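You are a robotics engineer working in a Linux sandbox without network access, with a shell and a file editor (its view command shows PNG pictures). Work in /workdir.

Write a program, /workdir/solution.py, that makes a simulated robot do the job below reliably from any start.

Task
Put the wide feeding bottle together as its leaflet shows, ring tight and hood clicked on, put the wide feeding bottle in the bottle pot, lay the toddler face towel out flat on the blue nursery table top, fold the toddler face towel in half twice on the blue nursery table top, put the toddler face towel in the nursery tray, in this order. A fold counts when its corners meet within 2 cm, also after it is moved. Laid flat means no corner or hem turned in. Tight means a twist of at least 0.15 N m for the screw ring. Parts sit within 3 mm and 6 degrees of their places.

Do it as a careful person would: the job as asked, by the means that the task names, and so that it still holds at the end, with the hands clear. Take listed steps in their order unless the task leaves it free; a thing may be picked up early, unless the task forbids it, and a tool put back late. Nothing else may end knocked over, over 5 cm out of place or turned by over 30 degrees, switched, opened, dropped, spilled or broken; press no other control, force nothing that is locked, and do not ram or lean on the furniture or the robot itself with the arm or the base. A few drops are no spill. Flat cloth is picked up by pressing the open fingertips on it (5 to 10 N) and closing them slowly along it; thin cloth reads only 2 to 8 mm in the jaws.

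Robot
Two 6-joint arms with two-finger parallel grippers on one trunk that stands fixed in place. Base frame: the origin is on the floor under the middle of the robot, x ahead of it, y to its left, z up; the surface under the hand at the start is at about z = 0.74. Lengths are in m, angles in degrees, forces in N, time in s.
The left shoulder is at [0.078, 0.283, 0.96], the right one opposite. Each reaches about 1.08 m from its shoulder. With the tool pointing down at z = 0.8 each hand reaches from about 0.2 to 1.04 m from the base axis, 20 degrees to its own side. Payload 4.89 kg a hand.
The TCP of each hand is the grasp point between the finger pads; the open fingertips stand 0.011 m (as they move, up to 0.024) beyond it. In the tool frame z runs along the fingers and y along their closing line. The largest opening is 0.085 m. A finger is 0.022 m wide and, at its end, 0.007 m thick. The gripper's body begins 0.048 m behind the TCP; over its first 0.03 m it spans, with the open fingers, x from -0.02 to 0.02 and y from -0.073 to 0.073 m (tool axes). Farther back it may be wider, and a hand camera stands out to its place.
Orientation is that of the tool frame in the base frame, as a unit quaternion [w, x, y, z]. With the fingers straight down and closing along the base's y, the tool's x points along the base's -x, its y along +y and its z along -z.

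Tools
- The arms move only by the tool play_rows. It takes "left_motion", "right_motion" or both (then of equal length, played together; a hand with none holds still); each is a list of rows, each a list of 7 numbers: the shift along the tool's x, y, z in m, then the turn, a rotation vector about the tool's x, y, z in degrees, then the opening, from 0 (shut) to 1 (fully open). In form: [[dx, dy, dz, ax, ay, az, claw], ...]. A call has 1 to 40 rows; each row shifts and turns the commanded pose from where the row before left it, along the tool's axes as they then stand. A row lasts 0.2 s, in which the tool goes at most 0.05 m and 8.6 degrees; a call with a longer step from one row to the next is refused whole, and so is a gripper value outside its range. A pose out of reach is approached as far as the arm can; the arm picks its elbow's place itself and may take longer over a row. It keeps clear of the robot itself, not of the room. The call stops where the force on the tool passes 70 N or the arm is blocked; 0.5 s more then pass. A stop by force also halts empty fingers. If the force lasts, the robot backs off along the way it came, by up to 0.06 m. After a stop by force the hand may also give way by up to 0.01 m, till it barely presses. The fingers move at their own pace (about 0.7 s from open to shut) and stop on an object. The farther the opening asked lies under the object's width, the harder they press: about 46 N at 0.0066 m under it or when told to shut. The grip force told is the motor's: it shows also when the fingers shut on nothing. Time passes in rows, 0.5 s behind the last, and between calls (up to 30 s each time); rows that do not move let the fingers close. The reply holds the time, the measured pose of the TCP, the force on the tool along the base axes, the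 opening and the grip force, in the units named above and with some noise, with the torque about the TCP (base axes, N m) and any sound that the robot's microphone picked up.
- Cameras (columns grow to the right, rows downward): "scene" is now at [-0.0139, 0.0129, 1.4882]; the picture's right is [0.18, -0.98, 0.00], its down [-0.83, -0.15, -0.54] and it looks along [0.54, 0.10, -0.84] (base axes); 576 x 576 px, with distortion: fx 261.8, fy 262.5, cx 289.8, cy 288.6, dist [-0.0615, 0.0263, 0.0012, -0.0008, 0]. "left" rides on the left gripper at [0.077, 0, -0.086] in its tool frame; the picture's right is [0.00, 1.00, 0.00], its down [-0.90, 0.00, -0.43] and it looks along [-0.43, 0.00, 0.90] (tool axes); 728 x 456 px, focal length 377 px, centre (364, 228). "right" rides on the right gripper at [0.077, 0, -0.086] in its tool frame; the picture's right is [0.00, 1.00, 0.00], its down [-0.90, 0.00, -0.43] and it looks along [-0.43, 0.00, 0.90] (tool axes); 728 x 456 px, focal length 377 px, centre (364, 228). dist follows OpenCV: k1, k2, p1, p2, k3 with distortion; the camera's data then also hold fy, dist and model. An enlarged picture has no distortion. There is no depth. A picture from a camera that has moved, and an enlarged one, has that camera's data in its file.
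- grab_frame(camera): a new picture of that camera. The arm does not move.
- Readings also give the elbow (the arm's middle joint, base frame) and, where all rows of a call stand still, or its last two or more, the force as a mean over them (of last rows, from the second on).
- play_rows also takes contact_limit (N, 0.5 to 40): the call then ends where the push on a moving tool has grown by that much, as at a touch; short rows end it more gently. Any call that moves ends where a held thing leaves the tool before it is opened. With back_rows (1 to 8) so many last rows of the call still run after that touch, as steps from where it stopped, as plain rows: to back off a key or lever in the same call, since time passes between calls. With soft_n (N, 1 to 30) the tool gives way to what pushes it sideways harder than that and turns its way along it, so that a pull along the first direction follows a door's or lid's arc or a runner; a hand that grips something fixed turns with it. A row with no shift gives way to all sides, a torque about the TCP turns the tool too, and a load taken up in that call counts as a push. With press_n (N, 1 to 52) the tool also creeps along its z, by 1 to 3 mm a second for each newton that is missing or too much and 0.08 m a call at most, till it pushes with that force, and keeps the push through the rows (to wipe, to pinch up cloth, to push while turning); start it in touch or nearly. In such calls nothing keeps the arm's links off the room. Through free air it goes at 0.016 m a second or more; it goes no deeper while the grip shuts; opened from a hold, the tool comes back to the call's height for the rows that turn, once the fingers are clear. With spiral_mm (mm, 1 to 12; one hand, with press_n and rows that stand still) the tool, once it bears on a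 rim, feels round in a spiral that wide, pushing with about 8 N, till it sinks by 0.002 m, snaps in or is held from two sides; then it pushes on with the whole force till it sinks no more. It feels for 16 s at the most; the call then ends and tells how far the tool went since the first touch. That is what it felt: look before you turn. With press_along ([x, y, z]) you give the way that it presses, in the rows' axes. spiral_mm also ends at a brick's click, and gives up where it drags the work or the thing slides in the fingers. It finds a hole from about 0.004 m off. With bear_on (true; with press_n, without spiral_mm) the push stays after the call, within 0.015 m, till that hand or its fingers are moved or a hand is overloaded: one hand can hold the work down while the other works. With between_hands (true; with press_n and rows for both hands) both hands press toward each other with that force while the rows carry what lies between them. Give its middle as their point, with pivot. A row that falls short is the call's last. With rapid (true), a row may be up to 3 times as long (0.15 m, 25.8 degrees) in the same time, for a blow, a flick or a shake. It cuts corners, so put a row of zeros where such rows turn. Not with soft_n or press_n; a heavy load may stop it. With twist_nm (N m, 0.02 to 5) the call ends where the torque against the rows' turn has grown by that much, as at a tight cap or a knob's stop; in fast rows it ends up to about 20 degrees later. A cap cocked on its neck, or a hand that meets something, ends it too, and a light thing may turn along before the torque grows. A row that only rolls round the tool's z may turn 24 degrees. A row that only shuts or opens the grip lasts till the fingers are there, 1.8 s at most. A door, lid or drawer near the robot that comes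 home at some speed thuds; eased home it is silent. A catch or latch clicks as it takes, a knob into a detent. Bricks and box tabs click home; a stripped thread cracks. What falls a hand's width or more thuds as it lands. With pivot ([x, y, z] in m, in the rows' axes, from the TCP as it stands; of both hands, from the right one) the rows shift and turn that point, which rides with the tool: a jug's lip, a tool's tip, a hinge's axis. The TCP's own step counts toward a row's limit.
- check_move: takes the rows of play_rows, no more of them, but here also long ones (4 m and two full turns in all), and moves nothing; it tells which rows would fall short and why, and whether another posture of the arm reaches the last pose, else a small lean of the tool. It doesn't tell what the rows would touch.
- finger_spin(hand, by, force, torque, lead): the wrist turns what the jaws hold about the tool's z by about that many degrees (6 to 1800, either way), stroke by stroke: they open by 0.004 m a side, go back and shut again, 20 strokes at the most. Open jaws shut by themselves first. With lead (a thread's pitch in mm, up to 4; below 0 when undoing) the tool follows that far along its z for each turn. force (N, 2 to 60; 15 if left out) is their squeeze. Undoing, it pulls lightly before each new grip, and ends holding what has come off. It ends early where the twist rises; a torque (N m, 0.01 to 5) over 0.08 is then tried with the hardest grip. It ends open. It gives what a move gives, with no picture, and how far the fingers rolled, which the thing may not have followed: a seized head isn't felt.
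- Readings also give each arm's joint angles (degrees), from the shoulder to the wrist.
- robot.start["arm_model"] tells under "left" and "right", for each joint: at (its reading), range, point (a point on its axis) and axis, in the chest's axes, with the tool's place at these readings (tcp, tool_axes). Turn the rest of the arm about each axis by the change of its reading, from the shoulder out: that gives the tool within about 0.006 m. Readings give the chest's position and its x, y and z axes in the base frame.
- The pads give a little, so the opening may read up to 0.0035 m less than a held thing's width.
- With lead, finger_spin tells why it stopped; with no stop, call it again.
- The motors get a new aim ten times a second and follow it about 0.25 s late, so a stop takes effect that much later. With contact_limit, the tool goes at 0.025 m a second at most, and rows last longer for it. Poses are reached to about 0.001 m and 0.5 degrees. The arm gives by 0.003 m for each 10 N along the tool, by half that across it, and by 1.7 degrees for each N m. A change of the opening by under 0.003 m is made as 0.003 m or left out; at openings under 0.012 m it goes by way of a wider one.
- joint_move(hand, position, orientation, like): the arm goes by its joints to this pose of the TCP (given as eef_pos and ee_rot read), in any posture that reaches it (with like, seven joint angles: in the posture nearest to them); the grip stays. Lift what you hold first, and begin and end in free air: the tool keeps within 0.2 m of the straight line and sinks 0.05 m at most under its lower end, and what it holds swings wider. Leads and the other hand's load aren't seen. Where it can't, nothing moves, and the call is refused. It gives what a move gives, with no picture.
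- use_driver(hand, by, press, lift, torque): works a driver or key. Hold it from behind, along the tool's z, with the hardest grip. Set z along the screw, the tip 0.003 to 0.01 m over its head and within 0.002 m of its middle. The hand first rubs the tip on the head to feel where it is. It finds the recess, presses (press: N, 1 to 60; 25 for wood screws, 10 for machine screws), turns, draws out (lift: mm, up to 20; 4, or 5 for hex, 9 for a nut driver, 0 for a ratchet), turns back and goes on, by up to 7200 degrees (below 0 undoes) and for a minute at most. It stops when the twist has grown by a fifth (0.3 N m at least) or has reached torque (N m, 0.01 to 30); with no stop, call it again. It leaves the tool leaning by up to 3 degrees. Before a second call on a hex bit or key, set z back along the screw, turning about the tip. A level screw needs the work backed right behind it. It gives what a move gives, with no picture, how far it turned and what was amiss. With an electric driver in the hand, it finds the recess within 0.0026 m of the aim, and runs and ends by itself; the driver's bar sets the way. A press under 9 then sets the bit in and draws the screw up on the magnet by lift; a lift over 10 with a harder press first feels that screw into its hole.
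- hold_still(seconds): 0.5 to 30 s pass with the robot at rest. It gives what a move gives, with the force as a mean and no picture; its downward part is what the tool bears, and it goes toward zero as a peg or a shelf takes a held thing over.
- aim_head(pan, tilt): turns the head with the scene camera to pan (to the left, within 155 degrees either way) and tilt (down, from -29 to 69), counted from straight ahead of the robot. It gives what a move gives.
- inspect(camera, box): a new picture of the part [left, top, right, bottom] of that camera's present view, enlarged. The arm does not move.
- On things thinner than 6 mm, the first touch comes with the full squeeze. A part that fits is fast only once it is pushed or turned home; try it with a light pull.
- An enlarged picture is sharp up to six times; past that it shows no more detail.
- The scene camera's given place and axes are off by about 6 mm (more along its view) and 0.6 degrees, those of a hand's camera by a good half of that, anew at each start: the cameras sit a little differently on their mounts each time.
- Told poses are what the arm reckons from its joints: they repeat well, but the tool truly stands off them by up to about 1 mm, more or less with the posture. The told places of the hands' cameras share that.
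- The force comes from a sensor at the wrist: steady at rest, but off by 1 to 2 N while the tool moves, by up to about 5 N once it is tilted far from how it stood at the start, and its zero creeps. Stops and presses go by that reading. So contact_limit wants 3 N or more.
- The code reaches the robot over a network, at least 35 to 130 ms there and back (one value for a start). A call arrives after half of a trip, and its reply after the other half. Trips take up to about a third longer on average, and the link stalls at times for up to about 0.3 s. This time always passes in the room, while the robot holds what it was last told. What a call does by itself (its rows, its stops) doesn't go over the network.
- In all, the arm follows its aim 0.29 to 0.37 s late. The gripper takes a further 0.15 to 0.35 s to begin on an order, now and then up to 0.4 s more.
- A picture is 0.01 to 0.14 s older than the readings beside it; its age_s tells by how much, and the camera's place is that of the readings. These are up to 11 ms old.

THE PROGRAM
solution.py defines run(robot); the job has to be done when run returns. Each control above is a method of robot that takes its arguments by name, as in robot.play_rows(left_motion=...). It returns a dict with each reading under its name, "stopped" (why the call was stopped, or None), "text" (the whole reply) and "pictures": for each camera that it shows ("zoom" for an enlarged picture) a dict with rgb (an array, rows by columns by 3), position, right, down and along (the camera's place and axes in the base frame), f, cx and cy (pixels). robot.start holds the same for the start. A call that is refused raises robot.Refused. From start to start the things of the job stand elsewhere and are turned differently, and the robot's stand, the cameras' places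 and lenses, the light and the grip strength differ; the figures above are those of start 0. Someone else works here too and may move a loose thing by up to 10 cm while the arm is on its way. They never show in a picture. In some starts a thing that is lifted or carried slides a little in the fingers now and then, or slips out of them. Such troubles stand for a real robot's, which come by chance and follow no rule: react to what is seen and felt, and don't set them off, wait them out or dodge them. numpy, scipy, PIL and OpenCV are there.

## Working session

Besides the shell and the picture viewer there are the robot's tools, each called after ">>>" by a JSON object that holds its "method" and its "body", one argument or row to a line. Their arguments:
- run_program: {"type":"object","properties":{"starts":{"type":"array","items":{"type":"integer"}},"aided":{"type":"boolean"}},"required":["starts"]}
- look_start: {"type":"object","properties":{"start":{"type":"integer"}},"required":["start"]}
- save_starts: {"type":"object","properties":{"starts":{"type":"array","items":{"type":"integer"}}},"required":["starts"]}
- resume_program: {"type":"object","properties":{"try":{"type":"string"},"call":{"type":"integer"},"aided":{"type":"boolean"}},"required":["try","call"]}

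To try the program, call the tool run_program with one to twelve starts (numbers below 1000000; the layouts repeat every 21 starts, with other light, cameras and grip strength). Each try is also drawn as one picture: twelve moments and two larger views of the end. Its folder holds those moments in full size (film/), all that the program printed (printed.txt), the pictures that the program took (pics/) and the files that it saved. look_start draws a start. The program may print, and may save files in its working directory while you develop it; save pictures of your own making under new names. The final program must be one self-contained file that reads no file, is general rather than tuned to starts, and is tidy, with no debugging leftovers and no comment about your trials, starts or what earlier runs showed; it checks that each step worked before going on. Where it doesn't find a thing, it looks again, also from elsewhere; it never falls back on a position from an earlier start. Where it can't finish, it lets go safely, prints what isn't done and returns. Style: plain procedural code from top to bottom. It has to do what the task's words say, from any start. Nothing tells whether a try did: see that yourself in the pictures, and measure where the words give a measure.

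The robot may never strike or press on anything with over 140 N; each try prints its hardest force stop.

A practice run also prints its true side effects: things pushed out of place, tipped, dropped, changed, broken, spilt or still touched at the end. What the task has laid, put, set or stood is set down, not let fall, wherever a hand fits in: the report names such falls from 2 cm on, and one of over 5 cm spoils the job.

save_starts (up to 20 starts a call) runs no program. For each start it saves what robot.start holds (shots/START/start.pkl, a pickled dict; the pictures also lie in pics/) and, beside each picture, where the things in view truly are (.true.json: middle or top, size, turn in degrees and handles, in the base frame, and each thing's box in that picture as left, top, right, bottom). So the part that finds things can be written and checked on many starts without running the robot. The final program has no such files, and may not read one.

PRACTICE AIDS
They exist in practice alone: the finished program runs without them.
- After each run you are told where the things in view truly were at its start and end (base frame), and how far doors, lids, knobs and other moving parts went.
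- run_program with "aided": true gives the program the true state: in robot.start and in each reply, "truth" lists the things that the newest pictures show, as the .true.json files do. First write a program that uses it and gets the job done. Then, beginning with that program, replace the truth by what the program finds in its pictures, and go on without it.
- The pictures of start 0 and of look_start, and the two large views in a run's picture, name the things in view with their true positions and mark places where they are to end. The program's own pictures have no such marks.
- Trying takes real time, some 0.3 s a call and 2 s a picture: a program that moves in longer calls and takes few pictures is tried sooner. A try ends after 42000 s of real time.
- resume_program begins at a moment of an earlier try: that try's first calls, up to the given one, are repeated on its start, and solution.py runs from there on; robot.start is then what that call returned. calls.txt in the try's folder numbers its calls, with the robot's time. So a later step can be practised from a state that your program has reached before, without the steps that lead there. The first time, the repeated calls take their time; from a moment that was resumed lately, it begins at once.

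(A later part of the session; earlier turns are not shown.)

View /workdir/pics/leaf.png

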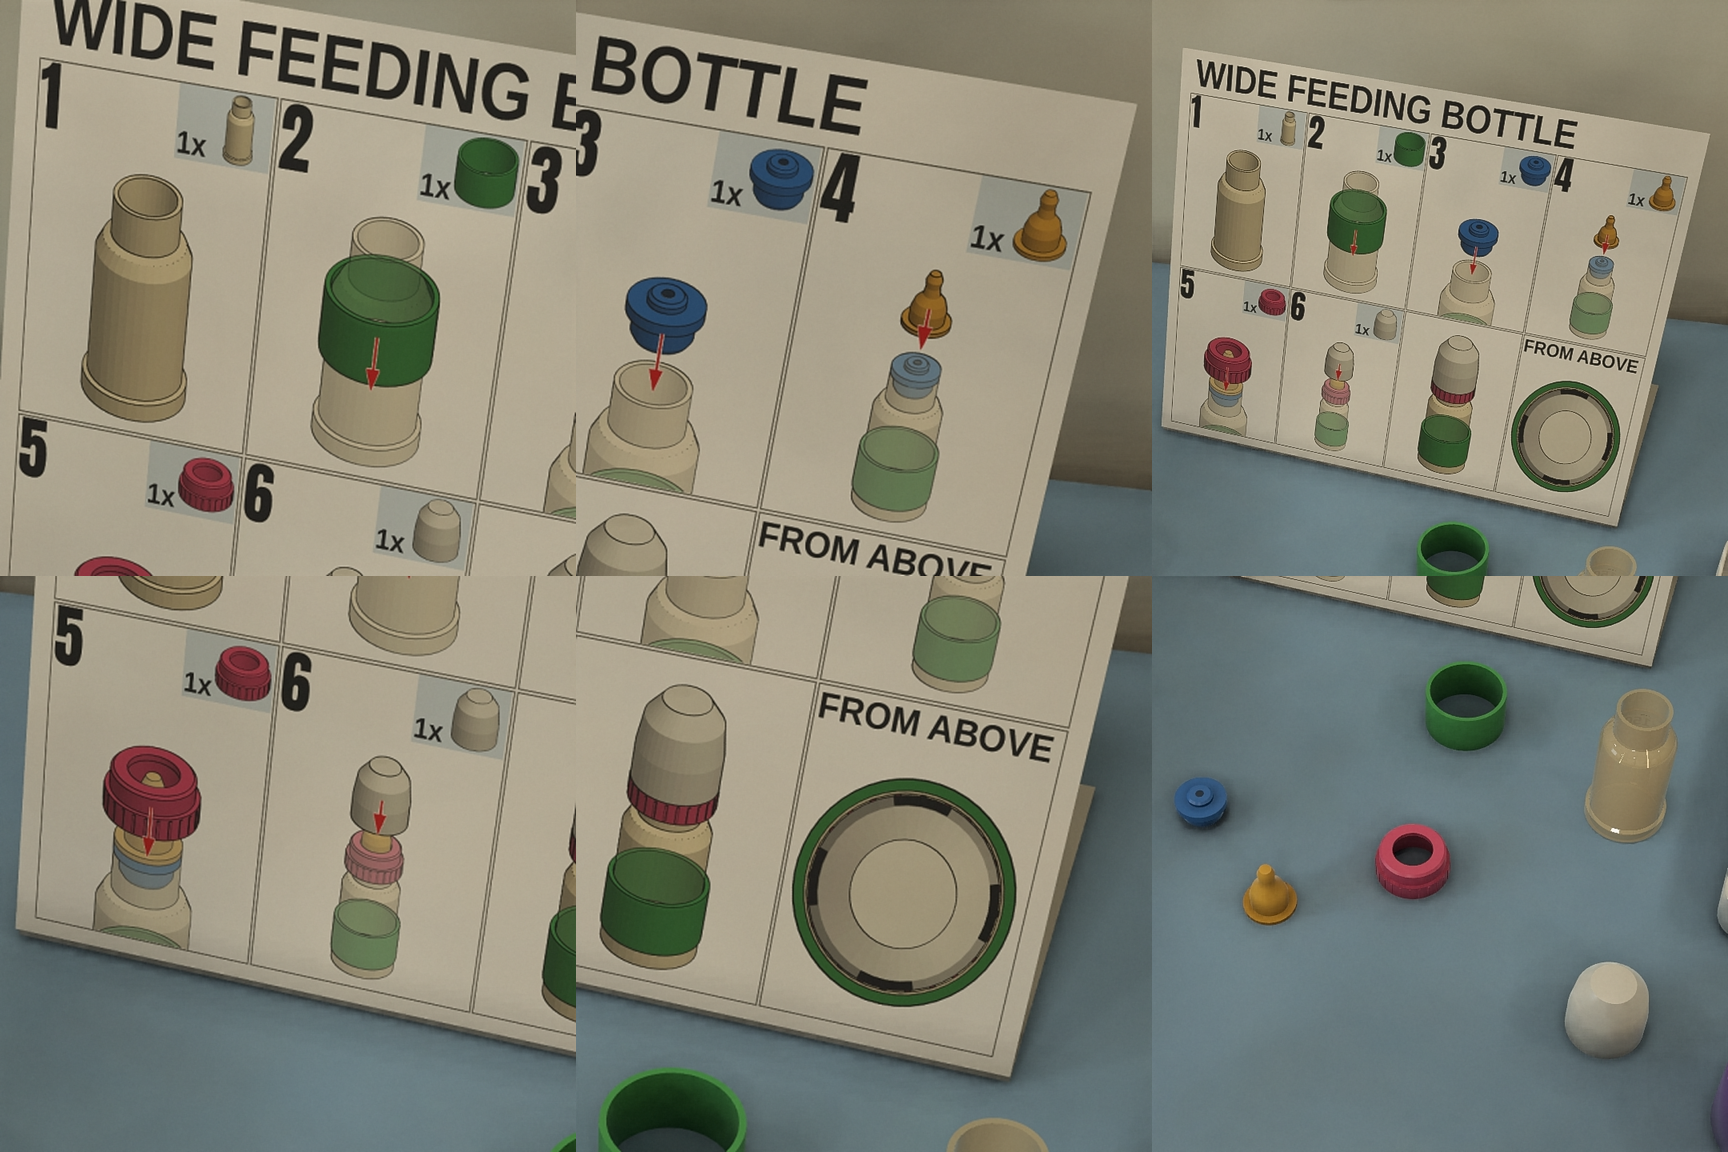

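```bash
mkdir -p /workdir/dev; cd /workdir
cat > dev/lib0.py <<'E'
import numpy as np, pickle, time, cv2
from PIL import Image
from scipy.spatial.transform import Rotation as Rot

S = {}
TABLE = 0.74

def note(reply):
    S.update({k: v for k, v in reply.items() if k not in ('pictures',)})
    return reply

def Rq(q): return Rot.from_quat([q[1],q[2],q[3],q[0]]).as_matrix()
def pose(h): return np.array(S[h+'_eef_pos'],float), Rq(S[h+'_ee_rot'])
def down(yaw=0., tilt=0., roll=0.):
    return Rot.from_euler('z',yaw,degrees=True).as_matrix()@np.diag([-1.,1,-1])@Rot.from_euler('y',tilt,degrees=True).as_matrix()@Rot.from_euler('x',roll,degrees=True).as_matrix()
def proj(p,X):
    d=np.asarray(X)-p['position']
    x,y=d@p['right']/(d@p['along']),d@p['down']/(d@p['along'])
    if 'dist' in p:
        k1,k2,p1,p2,k3=p['dist'];r=x*x+y*y;g=1+k1*r+k2*r*r
        x,y=x*g+2*p1*x*y+p2*(r+2*x*x),y*g+p1*(r+2*y*y)+2*p2*x*y
    return np.stack([p['cx']+p['f']*x,p['cy']+p.get('fy',p['f'])*y],-1)
CL={'left':1.,'right':1.}
def rows_for(h,pts,step=0.048,turn=8.4):
    p,R=pose(h); out=[]
    for w in pts:
        q=p if w[0] is None else np.array(w[0],float); Q=R if w[1] is None else w[1]
        if len(w)>2 and w[2] is not None: CL[h]=float(np.clip(w[2]/0.085,0,1))
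        st=w[3] if len(w)>3 else step
        rv=Rot.from_matrix(R.T@Q).as_rotvec(degrees=True)
        n=int(max(1,np.ceil(np.linalg.norm(q-p)/st),np.ceil(np.linalg.norm(rv)/turn)))
        d=(q-p)/n; dR=Rot.from_rotvec(rv/n,degrees=True).as_matrix()
        for i in range(n):
            out.append([*map(float,R.T@d),*map(float,rv/n),CL[h]]); R=R@dR
        p=q
    return out
def show(h,tag=''):
    p,R=pose(h)
    extra=[l for l in S['text'].split('\n') if not l.startswith(('left_','right_','chest','head','time','left joints','right joints'))]
    print(f"[{S['time']:.1f}] {tag} {h} p={np.round(p,4).tolist()} yaw={np.degrees(np.arctan2(-R[0,1],R[1,1])):.1f} F={S[h+'_contact_force']} T={S[h+'_wrist_torque']} op={S[h+'_opening']} gf={S[h+'_grip_force']} stop={S['stopped']} {extra}")
def play(robot,rows,**kw):
    n=max(len(r) for r in rows.values())
    for h in rows: rows[h]=rows[h]+[[0,0,0,0,0,0,CL[h]]]*(n-len(rows[h]))
    for i in range(0,n,40):
        r=note(robot.play_rows(**{h+'_motion':rows[h][i:i+40] for h in rows},**kw))
        if r['stopped']: break
    return r
def go(robot,h,*pts,step=0.048,tag='',**kw):
    r=play(robot,{h:rows_for(h,pts,step)},**kw); show(h,tag); return r
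def go2(robot,L,Rr,step=0.048,tag='',**kw):
    r=play(robot,{'left':rows_for('left',L,step),'right':rows_for('right',Rr,step)},**kw); show('left',tag); show('right',tag); return r
def grip(robot,h,w,n=1,**kw):
    CL[h]=float(np.clip(w/0.085,0,1))
    r=play(robot,{h:[[0,0,0,0,0,0,CL[h]]]*n},**kw); show(h,'grip'); return r
def snap(robot,cam,name,box=None):
    r=robot.grab_frame(camera=cam) if box is None else robot.inspect(camera=cam,box=[int(b) for b in box])
    p=r['pictures'][cam if box is None else 'zoom']
    Image.fromarray(p['rgb']).save(name+'.png')
    pickle.dump((p,r.get('truth'),dict(S)),open(name+'.pkl','wb'))
    if 'truth' in r: S['truth']=r['truth']
    return p
def zoom_at(robot,X,name,half=0.1):
    sc=S['scene']; u=proj(sc,X); k=half*sc['f']/((np.array(X)-sc['position'])@sc['along'])
    return snap(robot,'scene',name,[u[0]-k,u[1]-k,u[0]+k,u[1]+k])
def truth(name):
    for t in S['truth']:
        if t['name']==name and 'centre' in t: return t
def begin(robot):
    note(robot.start)
    for h in CL: CL[h]=1. if S[h+'_opening']>0.083 else (0. if S[h+'_grip_force']>10 else S[h+'_opening']/0.085)
    S['scene']=robot.start['pictures']['scene'] if 'scene' in robot.start.get('pictures',{}) else snap(robot,'scene','s0')
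E
cat > dev/e1.py <<'E'
def run(robot):
    begin(robot)
    T={n:np.array(truth(n)['centre']) for n in ['wide feeding bottle','grip sleeve','air vent','amber teat','screw ring','teat hood','bottle pot']}
    h='right'
    B=T['wide feeding bottle'][:2]
    go2(robot,[([0.5,0.5,1.05],down())],[([*B,0.92],down())])
    snap(robot,h,'bottle')
    def fetch(n,z,op,yaw=0):
        c=T[n][:2]
        go(robot,h,([*pose(h)[0][:2],0.92],None),([*c,0.92],down(yaw),op),([*c,TABLE+z+0.05],None))
        snap(robot,h,n.split()[-1]+'_above')
        go(robot,h,([*c,TABLE+z],None),step=0.025)
        grip(robot,h,0)
        snap(robot,h,n.split()[-1]+'_held')
        go(robot,h,([*c,0.91],None),([*B,0.91],None))
    def rep(n,name):
        zoom_at(robot,[*B,0.83],name,0.1)
        print('TRUE',[ (t['name'],t['centre'],t['tilt'],t['yaw']) for t in S['truth'] if t['name'] in T and 'centre' in t and np.linalg.norm(np.array(t['centre'][:2])-B)<0.05])
    # sleeve: gripped at its upper part; the palm limits how far it can go down
    fetch('grip sleeve',0.032,0.08)
    rep('','sleeve_over')
    go(robot,h,([*B,TABLE+0.11],None))
    go(robot,h,([*B,TABLE+0.036],None),step=0.005,contact_limit=6)
    rep('','sleeve_down')
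    grip(robot,h,0.075)
    rep('','sleeve_rel')
    fetch('air vent',0.024,0.06)
    go(robot,h,([*B,TABLE+0.135],None))
    go(robot,h,([*B,TABLE+0.10],None),step=0.003,contact_limit=5)
    rep('','vent_down')
    grip(robot,h,0,n=8,press_n=15)
    rep('','vent_press')
    grip(robot,h,0,n=3)
    grip(robot,h,0.055)
    rep('','vent_rel')
    fetch('amber teat',0.024,0.06)
    go(robot,h,([*B,TABLE+0.15],None))
    go(robot,h,([*B,TABLE+0.11],None),step=0.003,contact_limit=4)
    rep('','teat_down')
    grip(robot,h,0.055)
    rep('','teat_rel')
    fetch('screw ring',0.021,0.07)
    rep('','ring_over')
    go(robot,h,([*B,TABLE+0.145],None))
    go(robot,h,([*B,TABLE+0.10],None),step=0.003,contact_limit=4)
    rep('','ring_down')
E
cat > dev/mk.sh <<'E'
#!/bin/bash
cd /workdir; cat "$@" > solution.py; python3 -m py_compile solution.py
E
chmod +x dev/mk.sh; dev/mk.sh dev/lib0.py dev/e1.py
```

```text
(no output)
```

>>> {"method": "run_program", "body": {
  "starts": [0],
  "aided": true
}}

```text
start 0: the program ran to its end; ended at 61 s after 49 calls; force stops 0; side effects: feed ring is still touched; picture: runs/004_start0/film.png
truly, at the start (base frame, m): wide feeding bottle middle [0.593, -0.027, 0.792], turned 84.0 degrees; grip sleeve middle [0.658, 0.096, 0.756], turned 127.0 degrees; air vent middle [0.541, 0.263, 0.75], turned -76.0 degrees; amber teat middle [0.475, 0.199, 0.76], turned 114.0 degrees; screw ring middle [0.519, 0.11, 0.751], turned -159.0 degrees; teat hood middle [0.421, -0.03, 0.766], turned 76.0 degrees; bottle pot top [0.368, -0.138, 0.744], turned -108.0 degrees; toddler face towel middle [0.53, 0.475, 0.767], its own corners [[0.61, 0.503, 0.776], [0.62, 0.433, 0.747], [0.601, 0.451, 0.76], [0.464, 0.573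, 0.747]], 26% lying open; blue nursery table top top [0.655, 0.15, 0.74], turned -90.0 degrees; nursery tray top [0.592, -0.212, 0.744], turned -98.0 degrees; nursery tray middle [0.592, -0.212, 0.757], turned -98.0 degrees; bottle pot middle [0.368, -0.138, 0.77], turned -108.0 degrees; bottle leaflet middle [0.854, 0.161, 0.873], turned -97.0 degrees; small towel basket middle [0.531, 0.512, 0.762], turned -113.0 degrees
truly, at the end (base frame, m): wide feeding bottle middle [0.603, -0.036, 0.797], turned 81.0 degrees; grip sleeve middle [0.605, -0.04, 0.827], turned 126.0 degrees; air vent middle [0.612, -0.045, 0.846], turned -78.0 degrees; amber teat middle [0.617, -0.05, 0.871], turned 107.0 degrees; screw ring middle [0.592, -0.026, 0.878], turned -162.0 degrees; teat hood middle [0.421, -0.03, 0.766], turned 76.0 degrees; bottle pot top [0.368, -0.138, 0.744], turned -108.0 degrees; toddler face towel middle [0.53, 0.475, 0.767], its own corners [[0.61, 0.503, 0.776], [0.62, 0.433, 0.747], [0.601, 0.451, 0.76], [0.464, 0.573, 0.747]], 26% lying open; blue nursery table top top [0.655, 0.15, 0.74], turned -90.0 degrees; nursery tray top [0.592, -0.212, 0.744], turned -98.0 degrees; nursery tray middle [0.592, -0.212, 0.757], turned -98.0 degrees; bottle pot middle [0.368, -0.138, 0.77], turned -108.0 degrees; small towel basket middle [0.531, 0.512, 0.762], turned -113.0 degrees; bottle leaflet middle [0.854, 0.161, 0.873], turned -97.0 degrees
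7, 0.02, -0.01] op=0.0168 gf=45.6 stop=stopped in row 6 (right hand): the force on the tool changed by as much as was asked; the commanded pose now lies on the row's line, as far along as the tool got ["stopped in row 6 (right hand): the force on the tool changed by as much as was asked; the commanded pose now lies on the row's line, as far along as the tool got"]
TRUE [('wide feeding bottle', [0.594, -0.027, 0.792], 0, 82.0), ('grip sleeve', [0.591, -0.027, 0.823], 14, 126.0), ('air vent', [0.593, -0.027, 0.843], 0, -74.0), ('amber teat', [0.593, -0.026, 0.873], 0, 112.0)]
[48.9] grip right p=[0.5928, -0.0268, 0.8807] yaw=-0.0 F=[0.3, -0.5, 1.0] T=[0.08, 0.05, -0.01] op=0.0556 gf=0.1 stop=None []
TRUE [('wide feeding bottle', [0.594, -0.027, 0.792], 0, 82.0), ('grip sleeve', [0.591, -0.027, 0.823], 14, 126.0), ('air vent', [0.594, -0.028, 0.843], 0, -77.0), ('amber teat', [0.594, -0.028, 0.87], 0, 108.0)]
[51.6]  right p=[0.5202, 0.1099, 0.8107] yaw=-0.1 F=[-0.2, 0.8, 0.2] T=[-0.12, -0.02, -0.01] op=0.0708 gf=0.0 stop=None []
[53.2]  right p=[0.5193, 0.1097, 0.7611] yaw=-0.1 F=[0.6, 0.7, 1.5] T=[-0.1, 0.08, 0.0] op=0.0708 gf=0.1 stop=None []
[55.5] grip right p=[0.5193, 0.1097, 0.7611] yaw=-0.1 F=[0.7, 0.5, 1.5] T=[-0.07, 0.11, 0.0] op=0.05 gf=45.6 stop=None []
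[58.2]  right p=[0.5929, -0.0265, 0.9102] yaw=-0.1 F=[0.5, -0.2, 0.0] T=[0.02, 0.07, 0.01] op=0.05 gf=45.9 stop=None []
TRUE [('wide feeding bottle', [0.599, -0.035, 0.796], 10, 81.0), ('grip sleeve', [0.598, -0.04, 0.826], 12, 126.0), ('air vent', [0.603, -0.044, 0.846], 10, -78.0), ('amber teat', [0.606, -0.048, 0.872], 10, 108.0), ('screw ring', [0.593, -0.026, 0.9], 0, -159.0)]
[59.5]  right p=[0.5938, -0.0275, 0.8895] yaw=-0.1 F=[0.3, 0.6, 9.3] T=[-0.27, -0.1, -0.01] op=0.0496 gf=45.1 stop=None []
[60.7]  right p=[0.5941, -0.0278, 0.8879] yaw=-0.1 F=[0.9, 0.2, 2.1] T=[-0.05, 0.09, -0.01] op=0.0496 gf=44.0 stop=stopped in row 3 (right hand): the force on the tool changed by as much as was asked; the commanded pose now lies on the row's line, as far along as the tool got ["stopped in row 3 (right hand): the force on the tool changed by as much as was asked; the commanded pose now lies on the row's line, as far along as the tool got"]
TRUE [('wide feeding bottle', [0.603, -0.036, 0.797], 13, 81.0), ('grip sleeve', [0.605, -0.04, 0.827], 9, 126.0), ('air vent', [0.612, -0.045, 0.846], 13, -78.0), ('amber teat', [0.617, -0.05, 0.871], 14, 107.0), ('screw ring', [0.592, -0.026, 0.878], 19, -162.0)]
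```

```bash
cd /workdir; cut -c1-260 runs/004_start0/printed.txt | head -34; cat > dev/sheet.py <<'E'
import sys,cv2,numpy as np,os
out=sys.argv[1]; cols=int(sys.argv[2]); w=int(sys.argv[3]); ims=[]
for f in sys.argv[4:]:
    im=cv2.imread(f)
    if im is None: print('missing',f); continue
    im=cv2.resize(im,(w,int(im.shape[0]*w/im.shape[1])),interpolation=cv2.INTER_AREA)
    cv2.putText(im,os.path.basename(f)[:-4],(3,14),0,0.5,(0,0,255),1); ims.append(im)
rows=[]
for i in range(0,len(ims),cols):
    r=ims[i:i+cols]; H=max(x.shape[0] for x in r)
    r=[np.pad(x,((0,H-x.shape[0]),(0,0),(0,0))) for x in r]+[np.zeros((H,w,3),np.uint8)]*(cols-len(r))
    rows.append(np.hstack(r))
cv2.imwrite(out,np.vstack(rows))
E
cd runs/004_start0; python3 ../../dev/sheet.py ../../pics/a.png 3 500 sleeve_over.png sleeve_down.png vent_press.png bottle.png sleeve_held.png vent_held.png teat_above.png teat_held.png ring_held.png
```

```text
[1.8]  left p=[0.4997, 0.5001, 1.0494] yaw=-0.0 F=[0.1, -0.6, 0.3] T=[0.1, 0.03, 0.01] op=0.0852 gf=0.0 stop=None []
[1.8]  right p=[0.5922, -0.0268, 0.9205] yaw=-0.1 F=[0.7, -0.3, 0.3] T=[0.05, 0.11, 0.0] op=0.0852 gf=0.0 stop=None []
[4.3]  right p=[0.6577, 0.097, 0.8218] yaw=0.3 F=[-0.1, -0.3, 0.8] T=[0.02, 0.0, 0.0] op=0.0804 gf=0.0 stop=None []
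[5.9]  right p=[0.6583, 0.0954, 0.772] yaw=0.3 F=[0.1, 0.6, 1.5] T=[-0.09, 0.0, 0.0] op=0.0804 gf=0.0 stop=None []
[8.8] grip right p=[0.658, 0.0952, 0.773] yaw=0.5 F=[0.7, 0.3, 3.1] T=[-0.07, 0.11, -0.01] op=0.0272 gf=44.9 stop=None []
[11.2]  right p=[0.5928, -0.027, 0.9087] yaw=0.5 F=[0.8, 0.5, 0.6] T=[-0.07, 0.12, -0.01] op=0.0272 gf=44.6 stop=None []
TRUE [('wide feeding bottle', [0.593, -0.027, 0.792], 0, 84.0), ('grip sleeve', [0.593, -0.026, 0.892], 0, 126.0)]
[12.7]  right p=[0.5942, -0.0255, 0.876] yaw=0.5 F=[-8.8, -5.1, 56.2] T=[0.36, 0.32, 0.09] op=0.0276 gf=46.4 stop=None []
[13.5]  right p=[0.5939, -0.0258, 0.8717] yaw=0.3 F=[0.0, 0.5, 0.2] T=[-0.08, 0.02, -0.01] op=0.0268 gf=44.4 stop=stopped in row 1 (right hand): the force on the tool changed by as much as was asked; the commanded pose now lies on the row's line, as far along 
TRUE [('wide feeding bottle', [0.593, -0.028, 0.792], 0, 82.0), ('grip sleeve', [0.593, -0.025, 0.866], 1, 125.0)]
[15.6] grip right p=[0.5931, -0.0256, 0.8727] yaw=0.3 F=[0.1, 1.0, 0.0] T=[-0.14, 0.03, -0.01] op=0.0756 gf=0.1 stop=None []
TRUE [('wide feeding bottle', [0.593, -0.028, 0.792], 0, 82.0), ('grip sleeve', [0.589, -0.028, 0.825], 15, 126.0)]
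[18.9]  right p=[0.5418, 0.2621, 0.8127] yaw=0.0 F=[0.3, 0.0, 0.8] T=[0.0, 0.05, 0.0] op=0.0604 gf=0.1 stop=None []
[20.5]  right p=[0.5407, 0.2632, 0.7643] yaw=-0.0 F=[0.0, 0.2, 0.6] T=[-0.02, 0.01, 0.0] op=0.0604 gf=0.1 stop=None []
[22.1] grip right p=[0.5407, 0.2631, 0.7642] yaw=-0.0 F=[-0.1, 0.3, 0.8] T=[-0.03, 0.0, 0.0] op=0.0352 gf=45.8 stop=None []
[25.5]  right p=[0.5922, -0.0274, 0.9099] yaw=-0.0 F=[0.8, 0.7, 0.9] T=[-0.12, 0.12, -0.01] op=0.0352 gf=45.7 stop=None []
[26.5]  right p=[0.5937, -0.0267, 0.8752] yaw=-0.0 F=[0.7, 0.0, 0.8] T=[-0.01, 0.09, 0.0] op=0.0352 gf=45.6 stop=None []
[28.2]  right p=[0.5937, -0.0266, 0.8681] yaw=-0.0 F=[0.2, -0.1, 1.5] T=[-0.03, 0.08, -0.01] op=0.0352 gf=46.0 stop=stopped in row 5 (right hand): the force on the tool changed by as much as was asked; the commanded pose now lies on the row's line, as far alon
TRUE [('wide feeding bottle', [0.594, -0.028, 0.793], 0, 82.0), ('grip sleeve', [0.59, -0.027, 0.824], 15, 126.0), ('air vent', [0.595, -0.026, 0.854], 0, -76.0)]
[30.9] grip right p=[0.5937, -0.0265, 0.8676] yaw=-0.0 F=[-0.9, -0.9, 14.6] T=[-0.18, 0.06, -0.01] op=0.0352 gf=46.2 stop=None []
TRUE [('wide feeding bottle', [0.594, -0.027, 0.792], 0, 82.0), ('grip sleeve', [0.59, -0.027, 0.823], 15, 126.0), ('air vent', [0.595, -0.026, 0.853], 0, -76.0)]
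[32.7] grip right p=[0.5937, -0.0265, 0.8676] yaw=-0.0 F=[-0.5, -0.9, 14.2] T=[-0.16, 0.07, 0.0] op=0.0352 gf=46.2 stop=None []
[34.5] grip right p=[0.5937, -0.0265, 0.8678] yaw=-0.0 F=[0.3, 0.1, 0.6] T=[-0.02, 0.05, 0.0] op=0.0548 gf=0.0 stop=None []
TRUE [('wide feeding bottle', [0.594, -0.027, 0.792], 0, 82.0), ('grip sleeve', [0.591, -0.027, 0.823], 14, 126.0), ('air vent', [0.593, -0.027, 0.843], 0, -74.0)]
[37.8]  right p=[0.4748, 0.1998, 0.8077] yaw=-0.0 F=[0.7, -0.1, 0.7] T=[0.0, 0.1, 0.0] op=0.0608 gf=0.0 stop=None []
[39.4]  right p=[0.475, 0.1991, 0.7643] yaw=-0.0 F=[0.9, 0.5, 0.4] T=[-0.08, 0.13, 0.01] op=0.0608 gf=0.0 stop=None []
[41.2] grip right p=[0.475, 0.1993, 0.7667] yaw=-0.0 F=[-0.2, 0.1, 7.0] T=[-0.17, 0.13, -0.01] op=0.0168 gf=45.8 stop=None []
[44.2]  right p=[0.5921, -0.0282, 0.9074] yaw=-0.0 F=[0.8, 0.5, 0.4] T=[-0.08, 0.12, 0.0] op=0.0168 gf=45.3 stop=None []
[45.2]  right p=[0.5933, -0.0267, 0.8902] yaw=-0.0 F=[0.9, 0.1, 0.6] T=[-0.01, 0.14, 0.0] op=0.0168 gf=46.2 stop=None []
[47.0]  right p=[0.5928, -0.0268, 0.8807] yaw=-0.0 F=[0.3, -0.3, 1.4] T=[0.07, 0.02, -0.01] op=0.0168 gf=45.6 stop=stopped in row 6 (right hand): the force on the tool changed by as much as was asked; the commanded pose now lies on the row's line, as far along
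TRUE [('wide feeding bottle', [0.594, -0.027, 0.792], 0, 82.0), ('grip sleeve', [0.591, -0.027, 0.823], 14, 126.0), ('air vent', [0.593, -0.027, 0.843], 0, -74.0), ('amber teat', [0.593, -0.026, 0.873], 0, 112.0)]
[48.9] grip right p=[0.5928, -0.0268, 0.8807] yaw=-0.0 F=[0.3, -0.5, 1.0] T=[0.08, 0.05, -0.01] op=0.0556 gf=0.1 stop=None []
TRUE [('wide feeding bottle', [0.594, -0.027, 0.792], 0, 82.0), ('grip sleeve', [0.591, -0.027, 0.823], 14, 126.0), ('air vent', [0.594, -0.028, 0.843], 0, -77.0), ('amber teat', [0.594, -0.028, 0.87], 0, 108.0)]
[51.6]  right p=[0.5202, 0.1099, 0.8107] yaw=-0.1 F=[-0.2, 0.8, 0.2] T=[-0.12, -0.02, -0.01] op=0.0708 gf=0.0 stop=None []
```

View /workdir/pics/a.png

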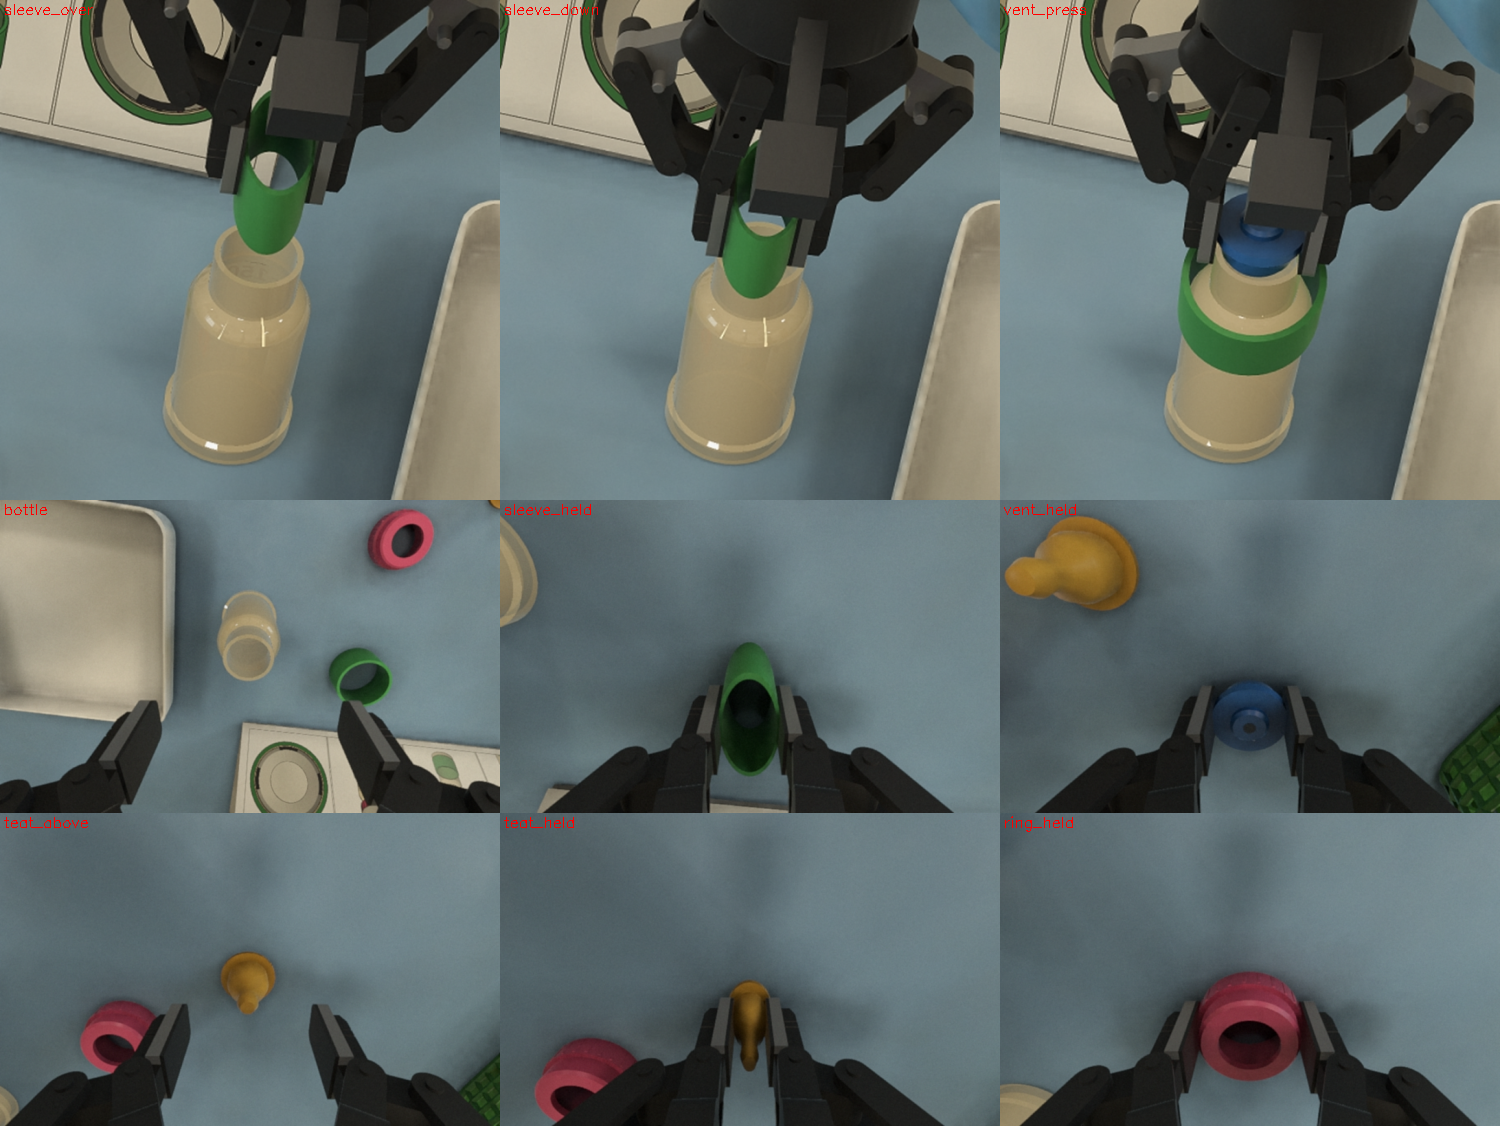

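```bash
cd /workdir; python3 - <<'E'
s=open('dev/lib0.py').read()
s=s.replace('''def rows_for(h,pts,step=0.048,turn=8.4):
    p,R=pose(h); out=[]''','''CMD={}
T0=time.time()
def sync(h,rot=False):
    p,R=pose(h)
    CMD[h]=(p,R if rot or h not in CMD else CMD[h][1])
def rows_for(h,pts,step=0.048,turn=8.4):
    p,R=CMD[h]; out=[]''')
s=s.replace('''        p=q
    return out''','''        p=q
    CMD[h]=(p,R)
    return out''')
s=s.replace('''        if r['stopped']: break
    return r''','''        if r['stopped']: break
    for h in rows:
        if r['stopped'] or 'press_n' in kw or 'soft_n' in kw or np.linalg.norm(pose(h)[0]-CMD[h][0])>0.006:
            dr=np.linalg.norm(Rot.from_matrix(pose(h)[1].T@CMD[h][1]).as_rotvec(degrees=True))
            sync(h,dr>1.5)
            f=np.array(S[h+'_contact_force'])
            if f[2]>4: CMD[h]=(CMD[h][0]-[0,0,0.0003*f[2]*GIVE],CMD[h][1])
    return r
GIVE=1.0''')
s=s.replace('''print(f"[{S['time']:.1f}] {tag}''','''print(f"[{S['time']:.1f} w{time.time()-T0:.0f}] {tag}''')
s=s.replace("stop={S['stopped']} {extra}","{'STOP' if S['stopped'] else ''} {[e[:150] for e in extra]}")
s=s.replace('''    note(robot.start)
''','''    note(robot.start)
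    sync('left'); sync('right'); print('wall',time.strftime('%H:%M:%S'))
''')
open('dev/lib0.py','w').write(s)
E
cat > dev/e1.py <<'E'
def run(robot):
    begin(robot)
    T={n:np.array(truth(n)['centre']) for n in ['wide feeding bottle','grip sleeve','air vent','amber teat','screw ring','teat hood','bottle pot']}
    h='right'
    B=T['wide feeding bottle'][:2].copy()
    go2(robot,[([0.5,0.5,1.05],down())],[([*B,0.92],down())])
    def fetch(n,z,op,cl,yaw=0,hi=0.92):
        c=T[n][:2]
        go(robot,h,([*CMD[h][0][:2],hi],None),([*c,hi],down(yaw),op),([*c,TABLE+z+0.05],None),([*c,TABLE+z],None,None,0.025))
        grip(robot,h,cl)
        snap(robot,h,n.split()[-1]+'_held')
        go(robot,h,([*c,hi],None),([*B,hi],None))
    def rep(name):
        zoom_at(robot,[*B,0.83],name,0.1)
        print('TRUE',[ (t['name'],t['centre'],t['tilt'],t['yaw']) for t in S['truth'] if t['name'] in T and 'centre' in t and np.linalg.norm(np.array(t['centre'][:2])-B)<0.05])
        B[:]=truth('wide feeding bottle')['centre'][:2]
    fetch('grip sleeve',0.038,0.08,0.0565)
    rep('sleeve_over')
    go(robot,h,([*B,TABLE+0.125],None))
    go(robot,h,([*B,TABLE+0.046],None),step=0.005,contact_limit=6)
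    rep('sleeve_down')
    grip(robot,h,0.075)
    rep('sleeve_rel')
    fetch('air vent',0.032,0.06,0)
    go(robot,h,([*B,TABLE+0.145],None))
    go(robot,h,([*B,TABLE+0.11],None),step=0.003,contact_limit=5)
    rep('vent_down')
    grip(robot,h,0.055)
    rep('vent_rel')
    fetch('amber teat',0.024,0.06,0.023)
    go(robot,h,([*B,TABLE+0.15],None))
    go(robot,h,([*B,TABLE+0.11],None),step=0.003,contact_limit=4)
    rep('teat_down')
    grip(robot,h,0.055)
    rep('teat_rel')
    fetch('screw ring',0.021,0.07,0,hi=0.94)
    rep('ring_over')
    go(robot,h,([*B,TABLE+0.18],None))
    go(robot,h,([*B,TABLE+0.10],None),step=0.004,contact_limit=4)
    rep('ring_down')
    print('wall',time.strftime('%H:%M:%S'))
E
dev/mk.sh dev/lib0.py dev/e1.py
```

```text
(no output)
```

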